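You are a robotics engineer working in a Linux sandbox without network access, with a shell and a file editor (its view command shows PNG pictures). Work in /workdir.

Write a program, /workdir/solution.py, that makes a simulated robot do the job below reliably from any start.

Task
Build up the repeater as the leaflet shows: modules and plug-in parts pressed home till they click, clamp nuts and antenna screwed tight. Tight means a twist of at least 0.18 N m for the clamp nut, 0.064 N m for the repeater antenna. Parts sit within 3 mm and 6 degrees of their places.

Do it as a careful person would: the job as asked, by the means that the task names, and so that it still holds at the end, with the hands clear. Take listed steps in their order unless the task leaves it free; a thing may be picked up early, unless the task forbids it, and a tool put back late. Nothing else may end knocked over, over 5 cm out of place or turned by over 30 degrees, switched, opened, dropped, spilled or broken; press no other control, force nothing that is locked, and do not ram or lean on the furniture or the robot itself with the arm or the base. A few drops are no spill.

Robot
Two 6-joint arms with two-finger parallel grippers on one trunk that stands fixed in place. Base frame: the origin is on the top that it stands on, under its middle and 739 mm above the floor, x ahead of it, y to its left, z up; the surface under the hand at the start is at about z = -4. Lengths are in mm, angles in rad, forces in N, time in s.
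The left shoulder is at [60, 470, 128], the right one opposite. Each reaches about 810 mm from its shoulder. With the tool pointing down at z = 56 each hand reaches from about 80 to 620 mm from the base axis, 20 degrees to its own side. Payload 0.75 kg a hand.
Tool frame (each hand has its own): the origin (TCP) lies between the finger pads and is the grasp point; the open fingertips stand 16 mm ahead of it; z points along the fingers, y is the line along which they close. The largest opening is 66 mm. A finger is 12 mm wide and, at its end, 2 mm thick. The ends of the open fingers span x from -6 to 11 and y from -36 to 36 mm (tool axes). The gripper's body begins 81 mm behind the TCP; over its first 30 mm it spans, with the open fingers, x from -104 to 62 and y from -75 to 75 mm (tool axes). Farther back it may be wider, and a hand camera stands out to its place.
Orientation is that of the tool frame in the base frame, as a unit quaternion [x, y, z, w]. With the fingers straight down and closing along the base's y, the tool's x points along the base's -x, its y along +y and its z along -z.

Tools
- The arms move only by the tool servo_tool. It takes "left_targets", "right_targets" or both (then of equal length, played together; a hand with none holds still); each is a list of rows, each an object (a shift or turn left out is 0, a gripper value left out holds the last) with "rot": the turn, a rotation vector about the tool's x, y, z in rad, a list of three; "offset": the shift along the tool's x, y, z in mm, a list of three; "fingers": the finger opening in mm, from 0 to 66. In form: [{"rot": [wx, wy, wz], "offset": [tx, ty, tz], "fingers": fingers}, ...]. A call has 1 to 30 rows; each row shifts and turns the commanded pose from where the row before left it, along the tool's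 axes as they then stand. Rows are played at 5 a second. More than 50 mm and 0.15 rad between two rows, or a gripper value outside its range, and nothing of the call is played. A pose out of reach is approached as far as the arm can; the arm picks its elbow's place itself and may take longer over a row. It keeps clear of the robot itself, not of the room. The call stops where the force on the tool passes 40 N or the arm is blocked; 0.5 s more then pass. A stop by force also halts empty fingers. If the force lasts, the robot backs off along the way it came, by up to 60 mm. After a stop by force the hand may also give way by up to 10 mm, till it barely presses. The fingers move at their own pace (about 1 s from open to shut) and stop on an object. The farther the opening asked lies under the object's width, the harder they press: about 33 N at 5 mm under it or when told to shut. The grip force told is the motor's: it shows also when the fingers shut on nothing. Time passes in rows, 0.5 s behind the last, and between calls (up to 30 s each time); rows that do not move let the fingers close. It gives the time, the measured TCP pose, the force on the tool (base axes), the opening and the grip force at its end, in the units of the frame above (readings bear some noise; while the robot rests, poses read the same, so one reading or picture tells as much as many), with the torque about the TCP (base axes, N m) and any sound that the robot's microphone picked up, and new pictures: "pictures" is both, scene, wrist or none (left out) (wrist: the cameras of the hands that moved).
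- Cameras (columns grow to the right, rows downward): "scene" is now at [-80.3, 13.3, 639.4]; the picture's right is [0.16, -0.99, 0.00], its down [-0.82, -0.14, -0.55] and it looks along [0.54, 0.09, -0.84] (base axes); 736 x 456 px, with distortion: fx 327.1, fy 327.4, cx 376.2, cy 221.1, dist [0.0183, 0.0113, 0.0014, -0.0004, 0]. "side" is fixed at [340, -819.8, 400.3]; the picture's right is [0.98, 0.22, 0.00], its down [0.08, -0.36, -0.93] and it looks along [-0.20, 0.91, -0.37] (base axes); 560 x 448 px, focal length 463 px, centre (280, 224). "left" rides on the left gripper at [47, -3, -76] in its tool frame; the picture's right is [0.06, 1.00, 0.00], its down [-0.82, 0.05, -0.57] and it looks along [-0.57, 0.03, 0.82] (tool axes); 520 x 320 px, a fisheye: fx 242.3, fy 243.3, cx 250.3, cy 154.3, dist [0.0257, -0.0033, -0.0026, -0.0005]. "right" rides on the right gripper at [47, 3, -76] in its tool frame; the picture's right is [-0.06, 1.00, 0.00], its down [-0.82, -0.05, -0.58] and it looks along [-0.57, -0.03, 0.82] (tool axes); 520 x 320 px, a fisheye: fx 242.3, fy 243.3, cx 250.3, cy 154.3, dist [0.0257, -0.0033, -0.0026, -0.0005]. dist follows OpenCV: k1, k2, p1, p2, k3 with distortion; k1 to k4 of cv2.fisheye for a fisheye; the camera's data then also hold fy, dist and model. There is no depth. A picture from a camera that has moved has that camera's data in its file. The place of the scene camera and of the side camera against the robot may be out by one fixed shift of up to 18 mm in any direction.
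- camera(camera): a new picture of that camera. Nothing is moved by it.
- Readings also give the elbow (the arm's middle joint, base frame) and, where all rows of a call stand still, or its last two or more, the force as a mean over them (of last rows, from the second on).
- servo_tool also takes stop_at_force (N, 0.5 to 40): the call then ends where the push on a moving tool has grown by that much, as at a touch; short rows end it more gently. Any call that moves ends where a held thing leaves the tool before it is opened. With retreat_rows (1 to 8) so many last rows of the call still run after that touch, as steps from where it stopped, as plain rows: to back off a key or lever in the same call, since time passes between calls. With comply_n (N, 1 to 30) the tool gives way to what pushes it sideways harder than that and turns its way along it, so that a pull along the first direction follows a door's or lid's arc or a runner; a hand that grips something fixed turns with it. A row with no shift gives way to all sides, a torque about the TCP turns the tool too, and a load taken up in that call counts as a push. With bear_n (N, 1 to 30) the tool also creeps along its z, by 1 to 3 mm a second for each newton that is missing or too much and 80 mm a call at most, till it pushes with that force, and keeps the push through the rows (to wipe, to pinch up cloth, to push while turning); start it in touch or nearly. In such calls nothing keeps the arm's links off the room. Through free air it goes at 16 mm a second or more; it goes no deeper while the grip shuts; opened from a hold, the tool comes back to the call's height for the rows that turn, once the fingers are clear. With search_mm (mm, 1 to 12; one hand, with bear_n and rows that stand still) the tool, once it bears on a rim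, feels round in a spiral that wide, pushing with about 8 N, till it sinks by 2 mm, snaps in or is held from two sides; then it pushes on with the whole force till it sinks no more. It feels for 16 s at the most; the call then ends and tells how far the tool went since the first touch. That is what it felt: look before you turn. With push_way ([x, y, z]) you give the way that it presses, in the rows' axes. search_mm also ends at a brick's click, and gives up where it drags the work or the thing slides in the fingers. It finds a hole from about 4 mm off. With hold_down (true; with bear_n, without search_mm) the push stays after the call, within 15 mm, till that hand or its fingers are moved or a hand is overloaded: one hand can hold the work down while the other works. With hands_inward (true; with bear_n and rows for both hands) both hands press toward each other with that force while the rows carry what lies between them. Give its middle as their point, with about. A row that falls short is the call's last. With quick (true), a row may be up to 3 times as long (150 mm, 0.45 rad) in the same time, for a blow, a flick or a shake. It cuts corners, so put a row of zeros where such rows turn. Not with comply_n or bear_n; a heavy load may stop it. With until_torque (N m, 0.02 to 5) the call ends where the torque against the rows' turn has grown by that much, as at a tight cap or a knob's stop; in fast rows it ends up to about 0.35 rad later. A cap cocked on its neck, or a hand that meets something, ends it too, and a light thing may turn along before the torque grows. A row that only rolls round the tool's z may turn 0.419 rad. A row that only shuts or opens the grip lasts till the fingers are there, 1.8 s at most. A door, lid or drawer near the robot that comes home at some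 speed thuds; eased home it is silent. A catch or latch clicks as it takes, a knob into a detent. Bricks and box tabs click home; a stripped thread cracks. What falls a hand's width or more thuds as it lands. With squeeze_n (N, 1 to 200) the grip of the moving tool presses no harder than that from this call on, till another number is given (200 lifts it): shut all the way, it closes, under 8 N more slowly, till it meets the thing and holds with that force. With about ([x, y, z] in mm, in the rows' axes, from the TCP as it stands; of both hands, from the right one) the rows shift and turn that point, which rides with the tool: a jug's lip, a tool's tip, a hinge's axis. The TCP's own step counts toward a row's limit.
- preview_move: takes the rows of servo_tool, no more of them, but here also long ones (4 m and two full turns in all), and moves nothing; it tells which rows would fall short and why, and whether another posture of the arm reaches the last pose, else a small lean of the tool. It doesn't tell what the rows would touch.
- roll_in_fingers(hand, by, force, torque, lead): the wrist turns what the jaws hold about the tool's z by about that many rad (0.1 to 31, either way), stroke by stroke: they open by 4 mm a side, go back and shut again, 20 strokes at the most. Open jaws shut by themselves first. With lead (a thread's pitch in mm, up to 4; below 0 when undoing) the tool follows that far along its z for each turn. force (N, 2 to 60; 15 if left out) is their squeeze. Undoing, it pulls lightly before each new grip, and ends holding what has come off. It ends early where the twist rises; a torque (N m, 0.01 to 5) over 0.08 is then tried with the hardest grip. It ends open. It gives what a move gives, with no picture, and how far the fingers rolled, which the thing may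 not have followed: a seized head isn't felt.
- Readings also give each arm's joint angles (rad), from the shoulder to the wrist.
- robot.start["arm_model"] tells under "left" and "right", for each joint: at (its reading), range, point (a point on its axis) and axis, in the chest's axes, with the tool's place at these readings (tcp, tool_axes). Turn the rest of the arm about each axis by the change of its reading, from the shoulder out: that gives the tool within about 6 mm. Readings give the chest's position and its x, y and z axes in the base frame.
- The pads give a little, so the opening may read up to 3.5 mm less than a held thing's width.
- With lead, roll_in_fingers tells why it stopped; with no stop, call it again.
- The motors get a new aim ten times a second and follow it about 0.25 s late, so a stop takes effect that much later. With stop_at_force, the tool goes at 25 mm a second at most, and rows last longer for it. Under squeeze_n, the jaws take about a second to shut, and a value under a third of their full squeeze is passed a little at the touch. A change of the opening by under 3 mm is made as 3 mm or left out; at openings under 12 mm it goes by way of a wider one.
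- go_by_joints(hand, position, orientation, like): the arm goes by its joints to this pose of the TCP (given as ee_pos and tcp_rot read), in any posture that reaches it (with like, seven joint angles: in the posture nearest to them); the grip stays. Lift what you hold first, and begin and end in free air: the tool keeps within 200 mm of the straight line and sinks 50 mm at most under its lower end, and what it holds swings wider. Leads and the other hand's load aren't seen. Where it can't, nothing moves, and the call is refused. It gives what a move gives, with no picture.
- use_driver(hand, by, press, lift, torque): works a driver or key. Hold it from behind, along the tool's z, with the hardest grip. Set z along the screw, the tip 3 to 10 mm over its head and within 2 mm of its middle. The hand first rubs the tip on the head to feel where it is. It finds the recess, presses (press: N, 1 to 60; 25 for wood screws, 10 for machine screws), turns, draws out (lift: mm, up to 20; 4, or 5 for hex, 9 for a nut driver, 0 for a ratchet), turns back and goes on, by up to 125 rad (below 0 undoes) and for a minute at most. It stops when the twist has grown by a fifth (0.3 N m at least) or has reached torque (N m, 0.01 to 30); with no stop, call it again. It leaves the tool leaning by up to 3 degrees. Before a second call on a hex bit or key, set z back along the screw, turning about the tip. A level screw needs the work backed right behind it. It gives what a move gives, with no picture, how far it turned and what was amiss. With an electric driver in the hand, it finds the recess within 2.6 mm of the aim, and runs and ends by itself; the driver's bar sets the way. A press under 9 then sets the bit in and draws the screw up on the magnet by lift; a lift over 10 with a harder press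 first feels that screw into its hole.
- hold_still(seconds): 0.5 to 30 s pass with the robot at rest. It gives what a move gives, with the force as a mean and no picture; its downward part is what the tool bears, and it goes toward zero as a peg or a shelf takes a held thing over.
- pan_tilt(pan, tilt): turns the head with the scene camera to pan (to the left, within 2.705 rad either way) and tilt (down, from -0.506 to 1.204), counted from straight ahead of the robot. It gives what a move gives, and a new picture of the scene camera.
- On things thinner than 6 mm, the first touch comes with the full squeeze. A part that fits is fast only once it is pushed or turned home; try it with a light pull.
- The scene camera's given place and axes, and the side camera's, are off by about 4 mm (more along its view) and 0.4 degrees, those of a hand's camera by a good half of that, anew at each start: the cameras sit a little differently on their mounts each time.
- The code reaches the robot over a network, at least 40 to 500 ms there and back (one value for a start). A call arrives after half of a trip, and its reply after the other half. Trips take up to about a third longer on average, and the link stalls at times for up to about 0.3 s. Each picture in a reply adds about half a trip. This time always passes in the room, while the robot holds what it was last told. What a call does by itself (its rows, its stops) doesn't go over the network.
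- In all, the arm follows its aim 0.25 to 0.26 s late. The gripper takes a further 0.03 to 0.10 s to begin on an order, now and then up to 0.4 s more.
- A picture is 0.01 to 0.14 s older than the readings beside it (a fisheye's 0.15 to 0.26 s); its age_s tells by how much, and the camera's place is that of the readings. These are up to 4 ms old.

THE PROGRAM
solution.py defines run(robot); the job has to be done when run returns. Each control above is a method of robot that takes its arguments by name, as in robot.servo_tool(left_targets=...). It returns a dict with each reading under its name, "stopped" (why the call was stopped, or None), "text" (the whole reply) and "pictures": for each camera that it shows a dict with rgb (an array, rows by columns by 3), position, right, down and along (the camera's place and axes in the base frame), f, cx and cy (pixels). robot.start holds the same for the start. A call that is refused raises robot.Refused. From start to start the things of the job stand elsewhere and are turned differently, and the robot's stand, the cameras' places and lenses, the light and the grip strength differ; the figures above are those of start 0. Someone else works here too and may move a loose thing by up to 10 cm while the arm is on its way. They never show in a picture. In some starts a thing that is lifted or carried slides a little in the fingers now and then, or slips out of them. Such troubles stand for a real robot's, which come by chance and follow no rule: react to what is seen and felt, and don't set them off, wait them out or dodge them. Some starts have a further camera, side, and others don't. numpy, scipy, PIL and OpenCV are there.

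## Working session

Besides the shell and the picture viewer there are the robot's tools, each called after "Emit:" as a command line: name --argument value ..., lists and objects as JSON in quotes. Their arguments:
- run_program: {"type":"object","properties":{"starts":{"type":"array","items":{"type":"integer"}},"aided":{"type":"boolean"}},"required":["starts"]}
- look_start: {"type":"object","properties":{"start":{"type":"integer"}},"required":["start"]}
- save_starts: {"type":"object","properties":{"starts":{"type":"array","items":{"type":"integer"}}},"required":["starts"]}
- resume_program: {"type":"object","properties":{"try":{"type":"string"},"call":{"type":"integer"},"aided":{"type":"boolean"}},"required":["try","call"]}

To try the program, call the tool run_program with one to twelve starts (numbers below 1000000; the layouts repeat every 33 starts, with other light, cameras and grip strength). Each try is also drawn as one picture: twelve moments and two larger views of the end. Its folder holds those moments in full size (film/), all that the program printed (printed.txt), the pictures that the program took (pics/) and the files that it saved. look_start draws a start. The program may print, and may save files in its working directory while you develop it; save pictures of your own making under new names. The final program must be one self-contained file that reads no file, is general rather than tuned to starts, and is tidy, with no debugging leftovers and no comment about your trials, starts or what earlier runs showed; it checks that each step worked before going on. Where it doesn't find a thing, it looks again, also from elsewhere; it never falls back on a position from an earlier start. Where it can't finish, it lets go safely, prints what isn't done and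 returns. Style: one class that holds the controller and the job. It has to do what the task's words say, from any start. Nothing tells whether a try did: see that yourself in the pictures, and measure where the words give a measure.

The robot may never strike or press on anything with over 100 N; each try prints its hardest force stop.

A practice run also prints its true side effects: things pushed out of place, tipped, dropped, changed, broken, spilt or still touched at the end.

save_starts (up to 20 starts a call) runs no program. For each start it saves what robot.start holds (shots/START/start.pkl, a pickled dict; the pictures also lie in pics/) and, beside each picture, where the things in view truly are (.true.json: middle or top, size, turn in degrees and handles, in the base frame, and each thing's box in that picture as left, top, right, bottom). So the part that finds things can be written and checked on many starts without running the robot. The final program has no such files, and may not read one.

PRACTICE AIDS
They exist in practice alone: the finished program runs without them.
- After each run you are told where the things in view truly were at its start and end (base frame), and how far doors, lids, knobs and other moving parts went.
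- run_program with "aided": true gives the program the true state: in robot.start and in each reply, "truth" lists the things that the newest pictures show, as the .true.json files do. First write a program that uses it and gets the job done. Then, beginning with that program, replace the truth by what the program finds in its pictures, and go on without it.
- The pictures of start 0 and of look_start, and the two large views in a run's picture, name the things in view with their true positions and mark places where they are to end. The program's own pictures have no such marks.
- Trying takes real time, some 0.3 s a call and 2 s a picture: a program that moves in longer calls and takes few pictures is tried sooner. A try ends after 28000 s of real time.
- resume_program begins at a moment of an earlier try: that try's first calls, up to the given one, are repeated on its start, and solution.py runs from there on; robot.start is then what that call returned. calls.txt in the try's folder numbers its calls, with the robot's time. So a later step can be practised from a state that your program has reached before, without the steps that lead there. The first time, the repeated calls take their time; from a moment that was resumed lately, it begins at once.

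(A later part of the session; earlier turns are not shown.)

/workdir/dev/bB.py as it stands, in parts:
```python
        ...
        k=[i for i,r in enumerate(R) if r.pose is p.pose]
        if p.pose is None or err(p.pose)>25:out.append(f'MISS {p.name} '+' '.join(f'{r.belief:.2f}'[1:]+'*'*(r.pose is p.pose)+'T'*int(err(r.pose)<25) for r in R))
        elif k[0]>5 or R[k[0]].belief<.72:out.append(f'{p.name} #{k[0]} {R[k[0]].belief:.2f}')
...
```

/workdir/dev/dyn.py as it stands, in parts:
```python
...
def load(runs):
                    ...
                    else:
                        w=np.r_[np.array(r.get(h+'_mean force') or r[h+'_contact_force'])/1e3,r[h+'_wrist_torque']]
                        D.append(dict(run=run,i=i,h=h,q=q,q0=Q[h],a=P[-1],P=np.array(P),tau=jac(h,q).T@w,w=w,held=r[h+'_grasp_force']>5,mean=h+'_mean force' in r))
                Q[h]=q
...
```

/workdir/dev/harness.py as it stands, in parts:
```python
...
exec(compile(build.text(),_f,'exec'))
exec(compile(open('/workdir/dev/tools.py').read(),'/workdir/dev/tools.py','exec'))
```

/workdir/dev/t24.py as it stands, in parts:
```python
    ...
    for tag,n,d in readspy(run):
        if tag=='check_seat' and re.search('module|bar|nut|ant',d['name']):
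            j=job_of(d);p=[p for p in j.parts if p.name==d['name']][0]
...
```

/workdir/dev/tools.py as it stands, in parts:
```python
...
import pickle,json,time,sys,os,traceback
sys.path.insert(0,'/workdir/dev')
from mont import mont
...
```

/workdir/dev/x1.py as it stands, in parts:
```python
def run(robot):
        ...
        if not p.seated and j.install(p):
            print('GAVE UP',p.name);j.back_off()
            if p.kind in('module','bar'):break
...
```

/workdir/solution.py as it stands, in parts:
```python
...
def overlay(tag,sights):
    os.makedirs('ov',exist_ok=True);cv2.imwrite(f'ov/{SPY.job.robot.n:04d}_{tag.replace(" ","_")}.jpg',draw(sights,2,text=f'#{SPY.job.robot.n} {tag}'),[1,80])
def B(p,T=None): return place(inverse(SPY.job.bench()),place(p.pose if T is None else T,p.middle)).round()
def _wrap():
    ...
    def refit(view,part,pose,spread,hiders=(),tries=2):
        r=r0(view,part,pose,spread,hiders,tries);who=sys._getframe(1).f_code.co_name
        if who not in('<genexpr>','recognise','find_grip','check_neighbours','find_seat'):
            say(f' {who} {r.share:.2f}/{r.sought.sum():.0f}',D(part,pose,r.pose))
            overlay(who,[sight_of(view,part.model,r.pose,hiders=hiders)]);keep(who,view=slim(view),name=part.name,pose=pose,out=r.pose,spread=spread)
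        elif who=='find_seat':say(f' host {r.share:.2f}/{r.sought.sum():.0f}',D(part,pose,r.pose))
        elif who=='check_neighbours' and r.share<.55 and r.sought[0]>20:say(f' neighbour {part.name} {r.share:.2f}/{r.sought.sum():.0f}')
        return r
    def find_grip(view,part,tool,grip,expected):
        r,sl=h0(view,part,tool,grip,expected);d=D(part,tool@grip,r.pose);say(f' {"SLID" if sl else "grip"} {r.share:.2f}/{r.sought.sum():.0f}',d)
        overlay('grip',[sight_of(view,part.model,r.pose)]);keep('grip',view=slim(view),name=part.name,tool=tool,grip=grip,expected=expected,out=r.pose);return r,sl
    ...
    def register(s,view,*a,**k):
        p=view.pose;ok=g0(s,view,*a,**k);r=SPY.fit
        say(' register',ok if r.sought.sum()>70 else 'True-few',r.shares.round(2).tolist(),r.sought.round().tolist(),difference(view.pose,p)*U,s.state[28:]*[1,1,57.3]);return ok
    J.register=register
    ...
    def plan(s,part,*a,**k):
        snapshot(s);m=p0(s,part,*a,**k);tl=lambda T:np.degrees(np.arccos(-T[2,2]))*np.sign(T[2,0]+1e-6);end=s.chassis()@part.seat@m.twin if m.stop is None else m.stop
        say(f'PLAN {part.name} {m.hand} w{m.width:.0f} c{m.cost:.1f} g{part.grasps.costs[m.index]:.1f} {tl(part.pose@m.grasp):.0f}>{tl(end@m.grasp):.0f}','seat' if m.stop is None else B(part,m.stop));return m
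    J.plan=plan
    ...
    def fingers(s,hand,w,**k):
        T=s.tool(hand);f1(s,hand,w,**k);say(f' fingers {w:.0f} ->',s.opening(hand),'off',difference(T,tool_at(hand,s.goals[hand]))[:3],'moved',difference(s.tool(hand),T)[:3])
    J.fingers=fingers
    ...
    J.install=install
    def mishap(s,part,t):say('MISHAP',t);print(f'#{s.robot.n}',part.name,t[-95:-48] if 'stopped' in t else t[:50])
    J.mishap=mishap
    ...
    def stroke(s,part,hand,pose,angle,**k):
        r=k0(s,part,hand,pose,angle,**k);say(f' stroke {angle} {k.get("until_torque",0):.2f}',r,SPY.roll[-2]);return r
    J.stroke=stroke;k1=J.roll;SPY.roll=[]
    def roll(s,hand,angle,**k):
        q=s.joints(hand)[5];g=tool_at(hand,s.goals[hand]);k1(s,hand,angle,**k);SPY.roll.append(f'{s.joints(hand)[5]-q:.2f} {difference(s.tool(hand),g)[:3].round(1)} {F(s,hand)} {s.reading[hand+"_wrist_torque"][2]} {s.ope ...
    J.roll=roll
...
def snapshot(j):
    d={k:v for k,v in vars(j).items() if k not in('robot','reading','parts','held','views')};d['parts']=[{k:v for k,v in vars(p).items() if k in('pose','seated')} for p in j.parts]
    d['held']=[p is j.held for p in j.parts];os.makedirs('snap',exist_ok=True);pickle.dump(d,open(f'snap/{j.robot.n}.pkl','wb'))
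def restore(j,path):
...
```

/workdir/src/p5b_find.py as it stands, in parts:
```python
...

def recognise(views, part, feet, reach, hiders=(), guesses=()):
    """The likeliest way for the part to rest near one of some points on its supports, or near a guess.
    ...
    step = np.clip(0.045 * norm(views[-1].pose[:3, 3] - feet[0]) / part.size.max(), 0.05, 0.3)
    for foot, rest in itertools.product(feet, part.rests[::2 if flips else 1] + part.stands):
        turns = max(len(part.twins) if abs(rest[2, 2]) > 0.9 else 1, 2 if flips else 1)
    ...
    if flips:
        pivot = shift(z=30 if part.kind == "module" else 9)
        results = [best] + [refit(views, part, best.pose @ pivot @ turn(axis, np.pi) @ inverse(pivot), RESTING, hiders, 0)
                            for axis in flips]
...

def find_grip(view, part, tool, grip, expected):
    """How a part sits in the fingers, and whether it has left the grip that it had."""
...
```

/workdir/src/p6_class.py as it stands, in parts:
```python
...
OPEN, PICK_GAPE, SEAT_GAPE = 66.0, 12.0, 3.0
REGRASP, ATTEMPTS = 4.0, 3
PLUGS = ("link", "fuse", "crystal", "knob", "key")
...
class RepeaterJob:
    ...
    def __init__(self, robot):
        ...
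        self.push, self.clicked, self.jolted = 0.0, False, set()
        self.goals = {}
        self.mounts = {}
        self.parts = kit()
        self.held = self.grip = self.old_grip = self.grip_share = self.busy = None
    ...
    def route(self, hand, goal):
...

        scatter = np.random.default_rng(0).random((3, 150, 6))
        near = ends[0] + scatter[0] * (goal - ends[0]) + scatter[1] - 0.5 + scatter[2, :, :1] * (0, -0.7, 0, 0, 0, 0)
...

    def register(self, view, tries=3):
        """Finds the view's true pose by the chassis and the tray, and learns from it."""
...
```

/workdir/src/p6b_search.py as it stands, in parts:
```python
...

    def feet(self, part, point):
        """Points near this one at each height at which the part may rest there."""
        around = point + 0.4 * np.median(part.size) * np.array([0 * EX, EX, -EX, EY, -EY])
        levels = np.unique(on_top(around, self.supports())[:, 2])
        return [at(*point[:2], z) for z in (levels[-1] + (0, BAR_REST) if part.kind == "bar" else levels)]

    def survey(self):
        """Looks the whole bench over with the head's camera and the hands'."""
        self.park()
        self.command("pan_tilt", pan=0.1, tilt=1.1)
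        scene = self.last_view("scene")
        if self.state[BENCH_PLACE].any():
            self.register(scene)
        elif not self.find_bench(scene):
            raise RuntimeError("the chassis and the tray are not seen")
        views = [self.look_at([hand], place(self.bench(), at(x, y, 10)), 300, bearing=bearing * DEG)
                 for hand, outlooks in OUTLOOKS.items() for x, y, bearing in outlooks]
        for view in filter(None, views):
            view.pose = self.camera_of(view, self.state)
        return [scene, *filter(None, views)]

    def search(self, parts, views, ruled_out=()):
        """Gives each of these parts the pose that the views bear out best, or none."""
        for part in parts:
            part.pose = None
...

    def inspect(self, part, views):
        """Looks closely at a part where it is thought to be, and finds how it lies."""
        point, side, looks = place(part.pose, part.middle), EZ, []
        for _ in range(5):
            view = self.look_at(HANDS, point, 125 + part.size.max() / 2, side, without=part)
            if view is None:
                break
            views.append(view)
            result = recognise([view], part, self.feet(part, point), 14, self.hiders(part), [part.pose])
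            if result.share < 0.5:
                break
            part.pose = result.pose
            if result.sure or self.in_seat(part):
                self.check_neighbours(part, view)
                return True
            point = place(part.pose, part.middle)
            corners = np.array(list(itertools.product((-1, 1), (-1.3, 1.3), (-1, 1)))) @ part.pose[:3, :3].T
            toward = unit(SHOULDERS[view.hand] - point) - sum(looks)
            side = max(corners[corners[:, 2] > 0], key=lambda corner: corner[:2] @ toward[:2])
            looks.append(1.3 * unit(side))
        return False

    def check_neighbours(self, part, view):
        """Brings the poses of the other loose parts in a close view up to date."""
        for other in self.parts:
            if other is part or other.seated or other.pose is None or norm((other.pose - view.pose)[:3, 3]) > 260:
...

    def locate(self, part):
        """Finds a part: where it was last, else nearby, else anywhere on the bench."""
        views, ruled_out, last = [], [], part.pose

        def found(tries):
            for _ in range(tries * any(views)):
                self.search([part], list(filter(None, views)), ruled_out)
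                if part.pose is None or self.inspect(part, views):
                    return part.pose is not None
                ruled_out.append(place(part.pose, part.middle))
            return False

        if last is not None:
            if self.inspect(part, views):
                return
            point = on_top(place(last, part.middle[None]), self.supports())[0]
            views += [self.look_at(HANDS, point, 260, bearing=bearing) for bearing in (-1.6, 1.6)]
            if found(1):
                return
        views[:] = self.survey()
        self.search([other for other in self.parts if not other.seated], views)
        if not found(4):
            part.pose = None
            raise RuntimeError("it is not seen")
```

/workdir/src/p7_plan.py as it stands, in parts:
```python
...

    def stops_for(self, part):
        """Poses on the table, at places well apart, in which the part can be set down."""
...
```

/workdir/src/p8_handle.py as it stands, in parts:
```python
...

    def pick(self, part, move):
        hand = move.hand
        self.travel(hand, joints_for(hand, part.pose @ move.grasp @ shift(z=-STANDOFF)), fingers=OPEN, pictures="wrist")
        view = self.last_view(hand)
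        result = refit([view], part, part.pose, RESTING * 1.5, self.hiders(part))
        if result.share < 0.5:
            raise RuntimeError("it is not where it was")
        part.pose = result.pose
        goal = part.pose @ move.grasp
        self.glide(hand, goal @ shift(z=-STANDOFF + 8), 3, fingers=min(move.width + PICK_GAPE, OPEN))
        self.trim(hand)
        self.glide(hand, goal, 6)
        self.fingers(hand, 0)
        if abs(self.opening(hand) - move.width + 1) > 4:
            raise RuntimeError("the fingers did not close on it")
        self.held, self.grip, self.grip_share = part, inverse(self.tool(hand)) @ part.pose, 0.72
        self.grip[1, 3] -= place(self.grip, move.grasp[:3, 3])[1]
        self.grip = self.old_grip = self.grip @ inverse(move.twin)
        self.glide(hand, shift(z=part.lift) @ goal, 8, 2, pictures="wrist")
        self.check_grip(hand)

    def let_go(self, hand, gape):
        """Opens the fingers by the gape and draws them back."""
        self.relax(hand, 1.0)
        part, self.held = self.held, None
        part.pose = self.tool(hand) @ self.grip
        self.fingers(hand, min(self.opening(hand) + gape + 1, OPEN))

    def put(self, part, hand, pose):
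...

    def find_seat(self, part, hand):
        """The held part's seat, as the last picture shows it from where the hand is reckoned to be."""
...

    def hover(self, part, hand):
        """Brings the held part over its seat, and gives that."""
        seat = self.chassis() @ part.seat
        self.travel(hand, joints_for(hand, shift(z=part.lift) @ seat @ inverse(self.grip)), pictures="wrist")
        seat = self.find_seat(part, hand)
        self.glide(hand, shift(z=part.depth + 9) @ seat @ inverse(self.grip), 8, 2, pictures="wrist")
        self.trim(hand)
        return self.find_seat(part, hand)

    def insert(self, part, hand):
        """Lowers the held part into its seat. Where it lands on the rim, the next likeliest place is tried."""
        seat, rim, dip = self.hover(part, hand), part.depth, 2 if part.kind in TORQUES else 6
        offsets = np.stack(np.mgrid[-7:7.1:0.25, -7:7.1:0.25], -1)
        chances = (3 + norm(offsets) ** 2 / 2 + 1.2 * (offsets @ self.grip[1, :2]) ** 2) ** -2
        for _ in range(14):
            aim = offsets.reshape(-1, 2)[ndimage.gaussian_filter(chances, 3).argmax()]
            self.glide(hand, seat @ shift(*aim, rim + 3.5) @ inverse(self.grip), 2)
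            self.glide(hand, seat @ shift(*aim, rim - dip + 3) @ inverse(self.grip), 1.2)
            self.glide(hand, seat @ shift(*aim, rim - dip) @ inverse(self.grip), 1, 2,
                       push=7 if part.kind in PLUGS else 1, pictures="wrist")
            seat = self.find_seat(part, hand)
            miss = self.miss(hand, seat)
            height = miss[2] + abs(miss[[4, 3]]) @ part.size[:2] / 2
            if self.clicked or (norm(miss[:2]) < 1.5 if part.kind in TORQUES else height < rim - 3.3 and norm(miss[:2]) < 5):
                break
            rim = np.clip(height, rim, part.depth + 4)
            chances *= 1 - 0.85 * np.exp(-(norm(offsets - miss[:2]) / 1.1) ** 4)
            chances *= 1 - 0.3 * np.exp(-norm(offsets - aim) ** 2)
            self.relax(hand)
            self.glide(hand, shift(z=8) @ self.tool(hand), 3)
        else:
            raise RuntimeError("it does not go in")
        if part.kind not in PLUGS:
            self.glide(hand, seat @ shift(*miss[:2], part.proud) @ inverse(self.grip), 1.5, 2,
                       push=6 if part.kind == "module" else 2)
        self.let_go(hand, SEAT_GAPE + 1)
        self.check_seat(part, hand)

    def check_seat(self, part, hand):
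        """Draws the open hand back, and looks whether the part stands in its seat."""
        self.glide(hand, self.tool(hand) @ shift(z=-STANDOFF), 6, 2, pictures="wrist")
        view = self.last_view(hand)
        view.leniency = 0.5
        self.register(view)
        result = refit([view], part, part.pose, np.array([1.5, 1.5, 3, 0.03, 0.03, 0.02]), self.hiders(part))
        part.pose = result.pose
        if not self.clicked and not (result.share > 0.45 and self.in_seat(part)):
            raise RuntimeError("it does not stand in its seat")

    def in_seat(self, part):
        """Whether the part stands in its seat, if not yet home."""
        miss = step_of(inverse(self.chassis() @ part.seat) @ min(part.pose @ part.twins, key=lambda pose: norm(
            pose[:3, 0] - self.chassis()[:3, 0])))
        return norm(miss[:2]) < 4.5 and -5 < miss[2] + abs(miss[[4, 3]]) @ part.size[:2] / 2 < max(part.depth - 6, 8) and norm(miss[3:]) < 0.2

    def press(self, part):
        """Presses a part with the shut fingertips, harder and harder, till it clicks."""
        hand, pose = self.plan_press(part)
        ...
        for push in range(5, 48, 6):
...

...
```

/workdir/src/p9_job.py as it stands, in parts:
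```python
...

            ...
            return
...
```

```bash
cd /workdir && cat > /tmp/e2.py <<'EOF'
import sys;sys.path.insert(0,'/workdir/dev')
from ed import *
sub('p5b','''part.rests[::2 if flips else 1] + part.stands''','''part.rests[::1 + (part.kind in ("module", "knob"))] + part.stands''')
sub('p5b','''shift(z=30 if part.kind == "module" else 9)''','''shift(z=min(part.middle[2], 30))''')
sub('p5b','''@ inverse(pivot), RESTING, hiders, 0)''','''@ inverse(pivot), RESTING, hiders, 1)''')
swap('p6b','feet','''
    def feet(self, part, point):
        """Points near this one at each height at which the part may rest there."""
        around = point + 0.4 * np.median(part.size) * np.array([0 * EX, EX, -EX, EY, -EY])
        levels = on_top(around, self.supports())[:, 2]
        if part.kind == "bar":
            return [at(*point[:2], z) for z in levels.max() + (0, BAR_REST)]
        stacked = max(levels[0], on_top(around[:1], self.hiders(part))[0, 2])
        return [at(*point[:2], z) for z in np.unique([*levels, stacked])]
''')
swap('p6b','survey','''
    def survey(self):
        """Looks the whole bench over with the head's camera and the hands', each time from other sides."""
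        self.park()
        self.command("pan_tilt", pan=0.1, tilt=1.1)
        scene, again = self.last_view("scene"), self.state[BENCH_PLACE].any()
        if again:
            self.register(scene)
        elif not self.find_bench(scene):
            raise RuntimeError("the chassis and the tray are not seen")
        views = []
        for hand, outlooks in OUTLOOKS.items():
            for x, y, bearing in outlooks + again * self.dice.uniform(-50, 50, np.shape(outlooks)):
                views.append(self.look_at([hand], place(self.bench(), at(x, y, 10)), 300, bearing=bearing * DEG))
        for view in filter(None, views):
            view.pose = self.camera_of(view, self.state)
        return [scene, *filter(None, views)]
''')
swap('p6b','search','''
    def search(self, parts, views):
        """Gives each of these parts the pose that the views bear out best, or none."""
        hints = {}
        for part in parts:
            hints[part.name] = [place(frame, point) for frame, point in ((part.pose, part.middle), (self.bench(), part.holder))
                                if frame is not None and point is not None]
            part.pose = None
        x, y = np.meshgrid(np.arange(-600, 720, GRID), np.arange(-420, 360, GRID))
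        ground = on_top(place(self.bench(), np.dstack([x, y, 0 * x])), self.supports())
        parts = sorted(parts, key=lambda part: (part.size.max() < 100, part.holder is None, PAINTS[part.paint] is None,
                                                -part.size.max()))
        for height, group in itertools.groupby(parts, lambda part: 22 if part.size.max() > 100 else 8):
            drapes = [drape(view, ground + height * EZ, self.bodies()[1:]) for view in views]
            for part in group:
                cells = [np.unravel_index(norm((ground - point)[..., :2]).argmin(), x.shape) for point in hints[part.name]]
                others = [(other.model, other.pose) for other in self.parts if other.pose is not None
                          and (PAINTS[part.paint] is None or other.paint == part.paint)]
                cells = [(i, j) for i, j in (*cells, *blobs(paint_map(drapes, ground, part.paint), part, 16))
                         if all(norm(ground[i, j, :2] - point[:2]) > 22 for point in part.ruled_out)
                         and clearance(np.r_[ground[i, j] + height * EZ, 0][None], others) > 2]
                best = 0.4
                for (rank, (i, j)), choice in itertools.product(enumerate(cells), range(min(len(views), 2))):
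                    if best > 0.84 - 0.005 * rank:
                        break
                    view = views[np.argsort([-weights[i - 2:i + 3, j - 2:j + 3].sum() for _, weights in drapes])[choice]]
                    result = recognise([view], part, self.feet(part, ground[i, j]), 1.3 * height, self.hiders(part))
                    if result.belief - 0.005 * rank > best:
                        best, part.pose = result.belief - 0.005 * rank + 0.04, result.pose
                for view in views:
                    view.slopes.clear()
''')
swap('p6b','inspect','''
    def inspect(self, part, views):
        """Looks closely at a part where it is thought to be, from more sides till it is clear how it lies."""
        looks, sides, result = [], [EZ], None
        standing = self.chassis() @ part.seat @ shift(z=part.proud)
        for count in range(5):
            point = place(part.pose, part.middle)
            view = self.look_at(HANDS, point, 125 + part.size.max() / 2, sides[-1], without=part)
            if view is None:
                break
            looks.append(view)
            guesses = [pose for pose in (part.pose, standing) if norm(place(pose, part.middle) - point) < 30]
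            result = recognise(looks[-3:], part, self.feet(part, point), 14, self.hiders(part), guesses)
            if result.belief < min(0.36 + 0.1 * count, 0.54):
                break
            part.pose = result.pose
            if result.belief > (0.56 if count else 0.78) and (result.sure or self.in_seat(part)):
                self.check_neighbours(part, view)
                part.ruled_out.clear()
                return True
            toward = unit(SHOULDERS[view.hand] - point) - 1.3 * sum(sides)
            sides.append(max(unit(part.sides @ part.pose[:3, :3].T), key=lambda side: side[:2] @ toward[:2] - 9 * (side[2] < 0.2)))
        views += looks[-1:]
        return False
''')
swap('p6b','locate','''
    def locate(self, part):
        """Finds a part: where it was last, else nearby, else anywhere on the bench."""
        views, last = [], part.pose

        def found(tries):
            for _ in range(tries * bool(views)):
                self.search([part], views)
                if part.pose is None:
                    return False
                point = place(part.pose, part.middle)
                if self.inspect(part, views):
                    return True
                part.ruled_out.append(point)
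            return False

        if last is not None:
            if self.inspect(part, views):
                return
            point = on_top(place(last, part.middle[None]), self.supports())[0]
            views += filter(None, [self.look_at(HANDS, point, 260, bearing=bearing) for bearing in (-1.6, 1.6)])
            if found(2):
                return
        views = self.survey()
        self.search([other for other in self.parts if not other.seated], views)
        if not found(4):
            part.ruled_out = part.ruled_out[1:] if part.pose is not None else []
            part.pose = None
            raise RuntimeError("it is not seen")
''')
sub('p6','''        self.goals = {}
        self.mounts = {}
''','''        self.goals, self.mounts, self.dice = {}, {}, np.random.default_rng(0)
''')
sub('p6','np.random.default_rng(0).random((3, 150, 6))','self.dice.random((3, 150, 6))')
sub('p6','REGRASP, ATTEMPTS = 4.0, 3','REGRASP, ATTEMPTS = 4.0, 5')

# ---- planning
swap('p7','stops_for','''
    def free_spots(self, part):
        """Points on the table, well apart, with room for the part and the fingers."""
        x, y = np.meshgrid(np.arange(-360, 481, 20), np.arange(-260, 141, 20))
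        feet = place(self.bench(), np.c_[x.ravel(), y.ravel(), 0 * x.ravel()])
        balls = np.c_[feet + 5 * EZ, np.full(len(feet), min(norm(part.size[[0, 2]]) / 2, 45))]
        room = clearance(balls[:, None], self.bodies(part)[1:], 70.0)
        reach = np.array([abs(norm(feet - shoulder) - 440) for shoulder in SHOULDERS.values()])
        merit = np.where(room > 18, room - 0.2 * reach.min(0) - 0.05 * reach.max(0), -np.inf)
        spots = []
        while len(spots) < 14 and np.isfinite(merit.max()):
            spots.append(feet[merit.argmax()])
            merit[norm(feet - spots[-1]) < 75] = -np.inf
        return spots

    def stops_for(self, part, rests):
        """Poses in which the part can be set down on the table in one of these ways."""
        stops = np.array([shift(*spot) @ turn("z", yaw * DEG) @ rest
                          for spot in self.free_spots(part) for yaw in range(0, 360, 30) for rest in rests]).reshape(-1, 4, 4)
        return stops[clearance(balls_at(stops, part.balls), self.bodies(part)[1:]) > 15]
''')
swap('p7','plan','''
    def plan(self, part, aside=False):
        """The first move of the easiest way to the part's seat: a hand, a grasp and where to set it down, if at all.

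        With aside the way has to lead over the table. None if there is no way.
        """
        grasps = part.grasps
        starts, seats = part.pose @ part.twins, self.chassis() @ part.seat @ part.twins
        first = self.grasp_costs(part, starts, np.ones(len(grasps.costs), bool), PICK_GAPE)
        if not np.isfinite(first).any():
            return None
        last = self.grasp_costs(part, shift(z=part.proud) @ seats, grasps.final, SEAT_GAPE)
        take, seat = first.min(0) + grasps.costs, last.min(0) + grasps.views
        onward, stops = seat, None
        for breadth in (30, 150):
            if (take + onward).min() < (5 + 2 * REGRASP if breadth > 30 else 5 * (not aside)):
                break
            usable = np.zeros(len(grasps.costs), bool)
            for costs in (*take, *(seat + grasps.costs)):
                ranked = np.argsort(costs)[:np.isfinite(costs).sum()]
                usable[ranked[:breadth // 2]] = usable[ranked[::len(ranked) // breadth + 1]] = True
            usable[grasps.costs == 0] |= breadth > 30
            stops = self.stops_for(part, part.rests)
            middle = self.grasp_costs(part, stops, usable, PICK_GAPE)
            for _ in range(3):
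                via = middle + (middle + grasps.costs + onward).min((1, 2), keepdims=True) + REGRASP
                onward = np.minimum(seat, via.min(0, initial=np.inf))
        total = take + (via.min(0, initial=np.inf) if aside else onward)
        if not np.isfinite(total.min()):
            return None
        side, grasp = np.unravel_index(total.argmin(), total.shape)
        part.pose = starts[first[:, side, grasp].argmin()]
        direct = onward[side, grasp] == seat[side, grasp] and not aside
        return Record(hand=HANDS[side], index=grasp, grasp=grasps.poses[grasp], width=grasps.widths[grasp], cost=total.min(),
                      twin=part.twins[last[:, side, grasp].argmin() * direct],
                      stop=None if direct else stops[via[:, side, grasp].argmin()])

    def plan_touch(self, part, pose, point, way=0 * EX):
        """A hand and a tool pose that put the shut fingertips on a point of the part's top, and can go on by a way."""
        yaw, lean = (a.ravel() * DEG for a in np.meshgrid(range(0, 360, 15), range(-48, 49, 6)))
        poses = shift(*point) @ shift(z=4.85 * abs(np.sin(lean))) @ turn("z", heading(pose[:2, 0]) + yaw)
        poses = poses @ turn("y", np.pi + lean) @ shift(*-FINGER_TIP)
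        others, costs = self.bodies(part), []
        for hand in HANDS:
            joints = joints_for(hand, np.array([poses, shift(*way) @ poses, shift(z=30) @ poses, shift(*way + 30 * EZ) @ poses]))
            slack = np.where(abs(joints - joints[0]).max((0, 2)) < 1, joint_room(joints).min(0), -1)
            room = np.minimum(self.room_at(hand, joints[0], 0, others + [(part.model, shift(z=-3) @ pose)]),
                              self.room_at(hand, joints[1], 0, others))
            cost = (3 * abs(lean) + 6 * np.maximum(0.3 - slack, 0) + np.maximum(2.5 - room, 0) + 0.6 * (hand != self.busy)
                    + 0.1 * abs(joints[0] - self.joints(hand)).sum(1))
            costs.append(np.where((slack > 0) & (room > 0), cost, np.inf))
        side, best = np.unravel_index(np.argmin(costs), (len(HANDS), len(poses)))
        return Record(hand=HANDS[side], pose=poses[best], way=way) if np.isfinite(costs[side][best]) else None

    def plan_drag(self, part):
        """A touch that drags the part along a free, straight way to where more grasps reach it."""
        yaws, lengths = np.arange(0, 360, 20) * DEG + heading(self.bench()[:2, 0]), np.arange(0, 121, 5)
        ways = lengths[:, None, None] * turn("z", yaws)[:, :3, 0]
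        poses = shift(*np.moveaxis(ways, -1, 0)) @ part.pose
        room = clearance(balls_at(shift(z=4) @ poses, part.balls), self.bodies(part), 1.0)
        ends = (np.minimum.accumulate(room) > room[0] - 1.5) & (lengths[:, None] % 30 == 0) & (lengths[:, None] > 0)
        ends[ends] = [not floats(part, pose, self.hiders(part)) for pose in poses[ends]]
        costs = self.grasp_costs(part, (poses[ends][:, None] @ part.twins).reshape(-1, 4, 4), part.grasps.costs < 0.4, PICK_GAPE)
        counts = np.isfinite(costs).sum((1, 2)).reshape(-1, len(part.twins)).sum(1)
        longest = part.pose[:3, part.size.argmax()] * part.size.max()
        for way in ways[ends][np.argsort(norm(ways[ends]) / 300 - counts / counts.max(initial=1))][:8]:
            for point in on_top(place(part.pose, part.middle) + np.outer((0, -0.25, 0.25), longest), [(part.model, part.pose)]):
                touch = self.plan_touch(part, part.pose, point, way) if np.isfinite(point[2]) else None
                if touch:
                    return touch
        raise RuntimeError("the fingers can't get at it")
''')
swap('p8','plan_press','')

# ---- handling
swap('p8','pick','''
    def pick(self, part, move):
        """Takes the part up. Grasps like this one count as a little worse from now on, so that a new attempt differs."""
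        hand, grasps = move.hand, part.grasps
        alike = (grasps.poses[:, :3, 2] @ (part.twins @ move.grasp)[:, :3, 2].T).max(1) > 0.96
        grasps.costs = grasps.costs + 0.6 * (alike & (grasps.widths == move.width))
        self.travel(hand, joints_for(hand, part.pose @ move.grasp @ shift(z=-STANDOFF)), fingers=OPEN, pictures="wrist")
        view = self.last_view(hand)
        view.leniency = 0.4
        result = refit([view], part, part.pose, RESTING * 1.5, self.hiders(part))
        if result.found[0] < 0.5 * result.sought[0] - 3:
            raise RuntimeError("it is not where it was")
        if result.share > 0.5 and result.sought[0] > 10:
            part.pose = result.pose
        goal = part.pose @ move.grasp
        self.glide(hand, goal @ shift(z=-STANDOFF + 8), 3, fingers=min(move.width + PICK_GAPE, OPEN))
        self.trim(hand)
        self.glide(hand, goal, 6, 2)
        self.settle(hand)
        self.fingers(hand, 0)
        if abs(self.opening(hand) - move.width + 1) > 4:
            raise RuntimeError("the fingers did not close on it")
        self.held, self.grip, self.grip_share = part, inverse(self.tool(hand)) @ part.pose, 0.72
        self.grip[1, 3] -= place(self.grip, move.grasp[:3, 3])[1]
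        self.grip = self.old_grip = self.grip @ inverse(move.twin)
        self.glide(hand, shift(z=part.lift) @ goal, 8, 2, pictures="wrist")
        self.check_grip(hand)
''')
sub('p8','''    def find_seat(self''','''    def lay_down(self, part, hand):
        """Sets the held part on the table, as low as its grip allows."""
        rests = turn("y", np.pi + np.arange(-75, 76, 3) * DEG) @ self.grip
        rests[:, :3, 3] -= place(rests, part.middle)
        rests[:, 2, 3] -= place(rests, part.balls[:, :3])[..., 2].min(1)
        stops = self.stops_for(part, rests)
        joints = joints_for(hand, np.array([stops, shift(z=40) @ stops, stops @ inverse(self.grip) @ shift(z=-STANDOFF) @ self.grip])
                            @ inverse(self.grip))
        cost = (20 * place(stops, part.middle)[:, 2] / part.size.max() + 0.01 * rows_for(joints[0] - self.joints(hand))
                + 20 * np.maximum(0.2 - joint_room(joints).min(0), 0))
        order, bodies = np.argsort(cost), self.bodies(part)
        for batch in np.array_split(order, len(order) // 100 + 1):
            good = batch[self.room_at(hand, joints[0, batch], min(self.opening(hand) + PICK_GAPE, OPEN), bodies) > -0.5]
            if len(good):
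                return self.put(part, hand, stops[good[0]])
        raise RuntimeError("there is no room to set it down")

    def drag(self, part):
        """Drags a part that can't be gripped into the open, with the shut fingertips on its top."""
        touch = self.plan_drag(part)
        hand, end = touch.hand, shift(*touch.way) @ touch.pose
        self.travel(hand, joints_for(hand, shift(z=30) @ touch.pose), fingers=0)
        self.glide(hand, shift(z=3) @ touch.pose, 3)
        self.glide(hand, touch.pose, 2, 3, push=8)
        self.glide(hand, end, 4, 2, push=8)
        self.glide(hand, shift(z=30) @ end, 8)
        part.pose = shift(*touch.way) @ part.pose

    def find_seat(self''')
swap('p8','hover','''
    def hover(self, part, hand):
        """Brings the held part over its seat, and gives that."""
        seat = self.chassis() @ part.seat
        self.travel(hand, joints_for(hand, shift(z=part.lift) @ seat @ inverse(self.grip)), pictures="wrist")
        seat = self.find_seat(part, hand)
        self.glide(hand, shift(z=part.depth + 11) @ seat @ inverse(self.grip), 8, 2, pictures="wrist")
        self.trim(hand)
        return self.find_seat(part, hand)

    def check_hold(self, part, hand, seat):
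        """Makes sure that the part, as it sits in the fingers now, is held well and lets the hand get to its seat."""
        tool = seat @ shift(z=part.proud) @ inverse(self.grip)
        room = clearance(balls_at(tool, np.r_[HAND_BALLS, finger_balls(self.opening(hand))]), self.bodies())
        pad = np.r_[place(inverse(self.grip), FINGER_TIP - 2 * EZ), 0]
        if room < -2.5 or joint_room(joints_for(hand, tool)) < -0.05 or clearance(pad[None], [(part.model, np.eye(4))]) > 0:
            raise RuntimeError("it has slid too far in the fingers")
''')
swap('p8','insert','''
    def insert(self, part, hand):
        """Lowers the held part into its seat. Where it lands on the rim, the next likeliest place is tried."""
        seat, rim, dip = self.hover(part, hand), part.depth, 2 if part.kind in TORQUES else 6
        offsets = np.stack(np.mgrid[-7:7.1:0.25, -7:7.1:0.25], -1)
        chances = (3 + norm(offsets) ** 2 / 2 + 1.2 * (offsets @ self.grip[1, :2]) ** 2) ** -2
        for _ in range(14):
            self.check_hold(part, hand, seat)
            aim = offsets.reshape(-1, 2)[ndimage.gaussian_filter(chances, 3).argmax()]
            self.glide(hand, seat @ shift(*aim, rim + 4) @ inverse(self.grip), 2)
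            self.glide(hand, seat @ shift(*aim, rim - dip + 3) @ inverse(self.grip), 1.2)
            self.glide(hand, seat @ shift(*aim, rim - dip) @ inverse(self.grip), 1, 2,
                       push=7 if part.kind in PLUGS else 1, pictures="wrist")
            seat = self.find_seat(part, hand)
            miss = self.miss(hand, seat)
            height = miss[2] + abs(miss[[4, 3]]) @ part.size[:2] / 2
            if part.kind in TORQUES:
                entered = norm(miss[:2]) < 1.5
            else:
                entered = height < max(rim - 3.2, part.proud + 2.3) and norm(miss[:2]) < 5
            if entered or self.clicked:
                break
            rim = np.clip(height, rim, part.depth + (0 if part.kind == "module" else 3))
            chances *= 1 - 0.85 * np.exp(-(norm(offsets - miss[:2]) / 1.1) ** 4)
            chances *= 1 - 0.3 * np.exp(-norm(offsets - aim) ** 2)
            self.relax(hand)
            self.glide(hand, shift(z=8) @ self.tool(hand), 3)
        else:
            raise RuntimeError("it does not go in")
        if part.kind in PLUGS:
            self.push_home(hand, shift(z=-miss[2]) @ self.tool(hand), 13, 28)
        else:
            self.glide(hand, seat @ shift(*miss[:2], part.proud) @ inverse(self.grip), 1.5, 2,
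                       push=6 if part.kind == "module" else 2)
            if self.lag(hand)[2] > 7:
                raise RuntimeError("it does not go in")
        self.let_go(hand, SEAT_GAPE + 1)
        self.check_seat(part, hand)

    def push_home(self, hand, pose, push, most):
        """Pushes down toward a tool pose, harder whenever it stalls, till there is a click; gives the height left."""
        height = (self.tool(hand) - pose)[2, 3]
        while not self.clicked and height > -4 and push < 50 and norm(self.reading[f"{hand}_contact_force"]) < most:
            self.glide(hand, shift(z=max(height - 2, 0)) @ pose, 2, 3, push=push)
            height, before = (self.tool(hand) - pose)[2, 3], height
            push += 5 if before - height < 1.5 else 2
        return height
''')
swap('p8','check_seat','''
    def check_seat(self, part, hand):
        """Draws the open hand back, and looks whether the part stands in its seat."""
        self.glide(hand, self.tool(hand) @ shift(z=-STANDOFF), 6, 2, pictures="wrist")
        view = self.last_view(hand)
        view.leniency = 0.5
        self.register(view)
        sway = 1.5 + part.tilt * 6
        result = refit([view], part, part.pose, np.array([sway, sway, 3, part.tilt / 2, part.tilt / 2, 0.02]), self.hiders(part), 3)
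        part.pose = result.pose
        if not self.clicked and not (result.share > 0.45 and self.in_seat(part)):
            raise RuntimeError("it does not stand in its seat")
''')
swap('p8','in_seat','''
    def in_seat(self, part):
        """Whether the part stands in its seat, if not yet home."""
        pose = max(inverse(self.chassis() @ part.seat) @ part.pose @ part.twins, key=lambda pose: pose[0, 0])
        foot, turned = place(pose, (part.top - part.size[2]) * EZ), step_of(pose)[3:]
        return norm(foot[:2]) < 4.5 and -5 < pose[2, 3] < part.proud + 5 and norm(turned[:2]) < part.tilt and abs(turned[2]) < 0.25
''')
swap('p8','press','''
    def press(self, part):
        """Presses a part that stands in its seat home with the shut fingertips."""
        seat = self.chassis() @ part.seat
        touch = self.plan_touch(part, seat, place(seat, min(part.top, 60) * EZ))
        if touch is None:
            raise RuntimeError("no hand can press it")
        self.travel(touch.hand, joints_for(touch.hand, shift(z=30) @ touch.pose), fingers=0)
        self.glide(touch.hand, shift(z=part.proud + 1) @ touch.pose, 3)
        height = self.push_home(touch.hand, touch.pose, 6, 32)
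        self.glide(touch.hand, shift(z=30) @ touch.pose, 8)
        if not self.clicked and not -4 < height < 1:
            raise RuntimeError("it does not click")
''')
swap('p8','stroke','''
    def stroke(self, part, hand, pose, angle, push=0.0, **options):
        """Grips a part at a tool pose, turns it and goes back open; gives whether its twist ended the turn."""
        self.relax(hand, goal=joints_for(hand, pose))
        self.fingers(hand, 0)
        if abs(self.opening(hand) - part.grasps.widths[0]) > 3:
            raise RuntimeError("the fingers did not close on it")
        if push:
            self.relax(hand, push, self.goals[hand])
        self.roll(hand, angle, **options)
        stop = self.reading["stopped"]
        if push and not stop:
            self.relax(hand, goal=self.goals[hand])
        self.fingers(hand, part.size[0] + PICK_GAPE)
        if stop and "torque" not in stop:
            raise RuntimeError(stop)
        if stop:
            self.take_aim(hand)
        self.roll(hand, joints_for(hand, pose)[5] - self.goals[hand][5])
        return bool(stop)
''')
sub('p8','''        for _ in range(14):
            grasp = part.pose @ hold @ shift(-part.size[0] / 10)
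            if (self.stroke(part, hand, part.pose @ hold, STROKE, until_torque=0.6 * torque)''','''        for count in range(14):
            grasp = part.pose @ hold @ shift(-part.size[0] / 10)
            if (self.stroke(part, hand, part.pose @ hold, STROKE, 3.0 * (count == 0), until_torque=0.6 * torque)''')
sub('p8','''        self.margin(part, hand, grasp)
''','')
sub('p8','''        if (part.pose - seat)[2, 3] > 3:''','''        if (part.pose - seat)[2, 3] > 4:''')

# ---- job
swap('p9','back_off','''
    def back_off(self):
        """After a mishap: frees the busy hand, and sets down what it holds."""
        hand, part = self.busy, self.held
        if hand is None:
            return
        self.relax(hand)
        if part and self.opening(hand) < 3:
            part.pose, self.held = self.tool(hand) @ self.grip, None
            middle = place(part.pose, part.middle)
            part.pose[:3, 3] += on_top(middle[None], self.supports())[0] + 10 * EZ - middle
        elif part and self.clicked:
            self.let_go(hand, 0)
        close = self.room_at(hand, self.joints(hand), self.opening(hand), self.bodies()) < 10
        if self.held:
            if close:
                self.glide(hand, shift(z=part.lift - 10) @ self.tool(hand), 6)
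            self.lay_down(part, hand)
        elif close:
            self.fingers(hand, min(self.opening(hand) + 4, OPEN))
            self.glide(hand, self.tool(hand) @ shift(z=-STANDOFF), 6)
''')
swap('p9','fit_part','''
    def uncover(self, part):
        """Sets loose parts that lie on this one aside; gives whether there were any."""
        middle, moved = place(part.pose, part.middle), False

        def lies_on(other):
            return (other is not part and other.pose is not None and not other.seated
                    and place(other.pose, other.middle)[2] > middle[2] + 2 and floats(other, shift(z=3) @ other.pose, self.supports())
                    and clearance(balls_at(other.pose, other.balls), [(part.model, part.pose)]) < 6)

        for other in filter(lies_on, self.parts):
            move = self.plan(other, aside=True) if self.inspect(other, []) and lies_on(other) else None
            if move:
                self.pick(other, move)
                self.put(other, move.hand, move.stop)
                moved = True
        return moved

    def fetch(self, part):
        """Takes the part up so that it can be seated, if need be by way of the table; gives the hand."""
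        for _ in range(7):
            move = self.plan(part)
            if move is None:
                self.drag(part)
                self.locate(part)
                continue
            self.pick(part, move)
            if move.stop is None:
                return move.hand
            self.put(part, move.hand, move.stop)
        raise RuntimeError("no grasp leads to its place")

    def fit_part(self, part):
        """One attempt to take a part from wherever it is to its seat and to make it fast."""
        if part.pose is not None:
            self.uncover(part)
        self.locate(part)
        if self.uncover(part):
            self.locate(part)
        if not self.in_seat(part):
            self.insert(part, self.fetch(part))
        if part.kind in TORQUES:
            self.screw(part)
        elif part.kind != "bar" and not self.clicked:
            self.press(part)
''')
EOF
python /tmp/e2.py && cat > dev/spy.py <<'EOF'
# ---- dev instrumentation
exec(open('/workdir/dev/tools.py').read())
SPY=Record(job=None,n=0,f=None,ctx='')
def say(*a): SPY.job.robot.say(*[np.round(x,1) if isinstance(x,np.ndarray) and x.size>2 else x for x in a])
def keep(tag,**k):
    if SPY.f is None:SPY.f=open('spy.pkl','wb');os.makedirs('ov',exist_ok=True)
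    j=SPY.job;pickle.dump((tag,j.robot.n,dict(k,parts=[(p.pose,p.seated) for p in j.parts],state=j.state)),SPY.f);SPY.f.flush()
def overlay(tag,sights):
    os.makedirs('ov',exist_ok=True);cv2.imwrite(f'ov/{SPY.job.robot.n:04d}_{tag.replace(" ","_")}.jpg',draw(sights,2,text=f'{os.getcwd().split("start")[-1]}#{SPY.job.robot.n} {tag}'),[1,80])
def B(p,T=None): return place(inverse(SPY.job.bench()),place(p.pose if T is None else T,p.middle)).round()
def _wrap():
    global refit,recognise,fit,find_grip
    r0,c0,f0,h0=refit,recognise,fit,find_grip
    D=lambda part,a,b:step_of(inverse(a@shift(*part.middle))@b@shift(*part.middle))*U
    def fit(*a,**k):
        r=f0(*a,**k);SPY.fit=r;return r
    def refit(views,part,pose,spread,hiders=(),tries=2):
        r=r0(views,part,pose,spread,hiders,tries);who=sys._getframe(1).f_code.co_name;view=views[-1]
        if who not in('<genexpr>','<listcomp>','best_of','recognise','find_grip','check_neighbours','find_seat'):
            say(f' {who} {r.share:.2f}/{r.sought.sum():.0f}',D(part,pose,r.pose) if who=='pick' else step_of(inverse(SPY.job.chassis()@part.seat)@r.pose)*U)
            overlay(who,[sight_of(view,part.model,r.pose,hiders=hiders)]);keep(who,view=slim(view),name=part.name,pose=pose,out=r.pose,spread=spread)
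        elif who=='find_seat' and r.share<.7:say(f' host {r.share:.2f}/{r.sought.sum():.0f}',D(part,pose,r.pose))
        elif who=='check_neighbours' and r.share<.55 and r.sought[0]>20:say(f' neighbour {part.name} {r.share:.2f}/{r.sought.sum():.0f}')
        return r
    def find_grip(view,part,tool,grip,expected):
        r,sl=h0(view,part,tool,grip,expected);d=D(part,tool@grip,r.pose);say(f' {"SLID" if sl else "grip"} {r.share:.2f}/{r.sought.sum():.0f}',d)
        overlay('grip',[sight_of(view,part.model,r.pose)]);keep('grip',view=slim(view),name=part.name,tool=tool,grip=grip,expected=expected,out=r.pose);return r,sl
    def recognise(views,part,feet,reach,hiders=(),guesses=()):
        r=c0(views,part,feet,reach,hiders,guesses);view=views[-1]
        if sys._getframe(1).f_code.co_name=='inspect':
            say(f' inspect {part.name} {view.hand} {r.belief:.2f}',r.sure,B(part,r.pose),r.pose[2,:3],r.shares.round(2).tolist());overlay('rec',[sight_of(view,part.model,r.pose,hiders=hiders)])
            keep('rec',view=slim(view),looks=len(views),name=part.name,feet=feet,reach=reach,out=r.pose,guesses=guesses)
        else:SPY.tried.setdefault(part.name,[]).append(r)
        return r
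    J=RepeaterJob;g0=J.register
    def register(s,view,*a,**k):
        p=view.pose;ok=g0(s,view,*a,**k);r=SPY.fit
        say(' register',ok if r.sought.sum()>70 else 'True-few',r.shares.round(2).tolist(),r.sought.round().tolist(),difference(view.pose,p)*U,s.state[28:]*[1,1,57.3]);return ok
    J.register=register
    s0=J.search
    def search(s,parts,views):
        SPY.tried={};keep('search',views=[slim(v) for v in views],name=[p.name for p in parts],a=[p.ruled_out for p in parts]);old=[p.pose for p in parts];s0(s,parts,views)
        for p,o in zip(parts,old):
            if len(parts)==1 or o is None or p.pose is None or norm(B(p)-B(p,o))>15:say(' found' if len(parts)>1 else 'SEARCH',p.name,None if p.pose is None else B(p),' '.join(f'{r.belief:.2f}'[1:]+'*'*(r.pose is p.pose) for r in SPY.tried.get(p.name,[])))
    J.search=search
    p0=J.plan
    def plan(s,part,*a,**k):
        snapshot(s);m=p0(s,part,*a,**k)
        if m is None:return say('NOPLAN',part.name)
        tl=lambda T:np.degrees(np.arccos(-T[2,2]))*np.sign(T[2,0]+1e-6);end=s.chassis()@part.seat@m.twin if m.stop is None else m.stop
        say(f'PLAN {part.name} {m.hand} w{m.width:.0f} c{m.cost:.1f} g{part.grasps.costs[m.index]:.1f} {tl(part.pose@m.grasp):.0f}>{tl(end@m.grasp):.0f}','seat' if m.stop is None else B(part,m.stop));return m
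    J.plan=plan
    def tell(name):
        f=getattr(J,name)
        def g(s,*a,**k):
            say('CALL',name);r=f(s,*a,**k)
            if name=='plan_drag':say(' way',r.hand,r.way,r.pose[2,:3])
            return r
        setattr(J,name,g)
    for name in('plan_drag','lay_down','survey'):tell(name)
    f1=J.fingers
    def fingers(s,hand,w,**k):
        T=s.tool(hand);f1(s,hand,w,**k)
        if sys._getframe(1).f_code.co_name!='stroke':say(f' fingers {w:.0f} ->',s.opening(hand),'off',difference(T,tool_at(hand,s.goals[hand]))[:3],'moved',difference(s.tool(hand),T)[:3],s.reading[hand+'_grasp_force'])
    J.fingers=fingers
    m0=J.miss
    def miss(s,hand,seat):
        m=m0(s,hand,seat);say('miss',m*U,F(s,hand));return m
    J.miss=miss
    l0=J.glide
    def glide(s,hand,pose,*a,**k):
        l0(s,hand,pose,*a,**k);f=sys._getframe(1)
        if f.f_code.co_name=='push_home':say(' push' if s.held else ' press',hand,k['push'],difference(s.tool(hand),f.f_locals['pose'])[:3],F(s,hand))
        if f.f_code.co_name=='drag':say(' drag',s.lag(hand)[:3],F(s,hand))
    J.glide=glide
    t0=J.settle
    def settle(s,hand):
        if norm(s.lag(hand)[:3])>2.5:say(' settle',s.lag(hand)[:3],F(s,hand))
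        t0(s,hand)
    J.settle=settle
    i0=J.install
    def install(s,part):
        snapshot(s);say('BEGIN',part.name);r=i0(s,part);say('DONE' if r is None else 'GAVE UP',part.name);return r
    J.install=install
    def mishap(s,part,t):
        t=t.split('): ')[-1][:42];say('MISHAP',t);print(f'#{s.robot.n}',part.name,t)
    J.mishap=mishap
    k0=J.stroke
    def stroke(s,part,hand,pose,angle,*a,**k):
        r=k0(s,part,hand,pose,angle,*a,**k);say(f' stroke {angle} {k.get("until_torque",0):.2f}',r,SPY.roll[-2]);return r
    J.stroke=stroke;k1=J.roll;SPY.roll=[]
    def roll(s,hand,angle,**k):
        q=s.joints(hand)[5];g=tool_at(hand,s.goals[hand]);k1(s,hand,angle,**k);SPY.roll.append(f'{s.joints(hand)[5]-q:.2f} {difference(s.tool(hand),g)[:3].round(1)} {F(s,hand)} {s.reading[hand+"_wrist_torque"][2]} {s.opening(hand)} {s.reading[hand+"_grasp_force"]}')
    J.roll=roll
_wrap()
def F(j,h): return np.array(j.reading.get(h+'_mean force') or j.reading[h+'_contact_force'])
def snapshot(j):
    d={k:v for k,v in vars(j).items() if k not in('robot','reading','parts','held','views')};d['parts']=[{k:v for k,v in vars(p).items() if k in('pose','seated')} for p in j.parts]
    d['held']=[p is j.held for p in j.parts];os.makedirs('snap',exist_ok=True);pickle.dump(d,open(f'snap/{j.robot.n}.pkl','wb'))
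def run(robot):
    robot=Rec(robot);j=SPY.job=RepeaterJob(robot)
    if RESUME:restore(j,RESUME)
    else:j.find_mounts();j.search(j.parts,j.survey())
    for p in j.parts:
        try:
            if not p.seated and j.install(p):
                print('GAVE UP',p.name);j.back_off()
                if p.kind in('module','bar'):break
        except Exception:say('CRASH',traceback.format_exc());print('CRASH',p.name,traceback.format_exc()[-300:]);break
    j.park()
RESUME=None
EOF
cat >> dev/tools.py <<'EOF'
def restore(j,path):
    d=pickle.load(open('/workdir/runs/'+path,'rb'))
    for p,q,h in zip(j.parts,d.pop('parts'),d.pop('held')):
        vars(p).update(q)
        if h:j.held=p
    vars(j).update(d)
EOF
cat >> dev/bench.py <<'EOF'
def job_at(run,n=None):
    ns=sorted(int(os.path.basename(f)[:-4]) for f in glob.glob(f'/workdir/runs/{run}/snap/*'));n=ns[-1] if n is None else max(k for k in ns if k<=n)
    j=RepeaterJob(Record(start=[r for _,_,r in readlog(run) if 'refused' not in r][n]));restore(j,f'{run}/snap/{n}.pkl');return j
def named(j,name):return [p for p in j.parts if name in p.name][0]
EOF
cat > dev/bP.py <<'EOF'
# bP.py RUNPAT [regex]: plan every part in order from the last snapshot
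from bench import *
for run in runs(sys.argv[1]):
    j=job_at(run);out=[];t0=time.process_time()
    for p in j.parts:
        if p.pose is not None and re.search((sys.argv+[''])[2],p.name):
            t=time.process_time();m=j.plan(p);t=time.process_time()-t
            if m is None:
                try:t=time.process_time();d=j.plan_drag(p);d=d.way.round();t=time.process_time()-t
                except RuntimeError as e:d=e
                out.append(f'NONE {p.name} {place(inverse(j.bench())@p.pose,p.middle).round()} drag {d} {t:.0f}s')
            elif m.cost>9.5 or t>8:out.append(f'{p.name} {m.cost:.0f} {t:.0f}s')
        p.pose,p.seated=j.chassis()@p.seat,True
    print(run,f'{time.process_time()-t0:.0f}s',' | '.join(out),flush=True)
EOF
python dev/build.py dev/spy.py dev/x1.py; cd dev; (python bP.py 018_start13 > /tmp/o1 2>&1 &) ; python bP.py 018_start14,018_start15,018_start16; sleep 5; cat /tmp/o1
```

```text
2031 lines
018_start140 6s NONE rear fuse [119. 102.   6.] drag [-2. 30.  0.] 0s
018_start142 4s NONE orange link [ 51. 108.   6.] drag [  1. 120.   0.] 0s | NONE rear fuse [247. 223.   6.] drag [-58. -68.   0.] 0s
018_start143 4s white link 10 0s
018_start157 6s NONE white link [-67.   7.  15.] drag the fingers can't get at it 18s | front fuse 10 0s
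018_start160 7s 
018_start136 6s NONE purple crystal [ 93. 102.   5.] drag [15. 58.  0.] 0s
018_start137 4s NONE rear fuse [161.  72.   6.] drag [25. 16.  0.] 0s
018_start138 5s 
018_start139 4s 
```

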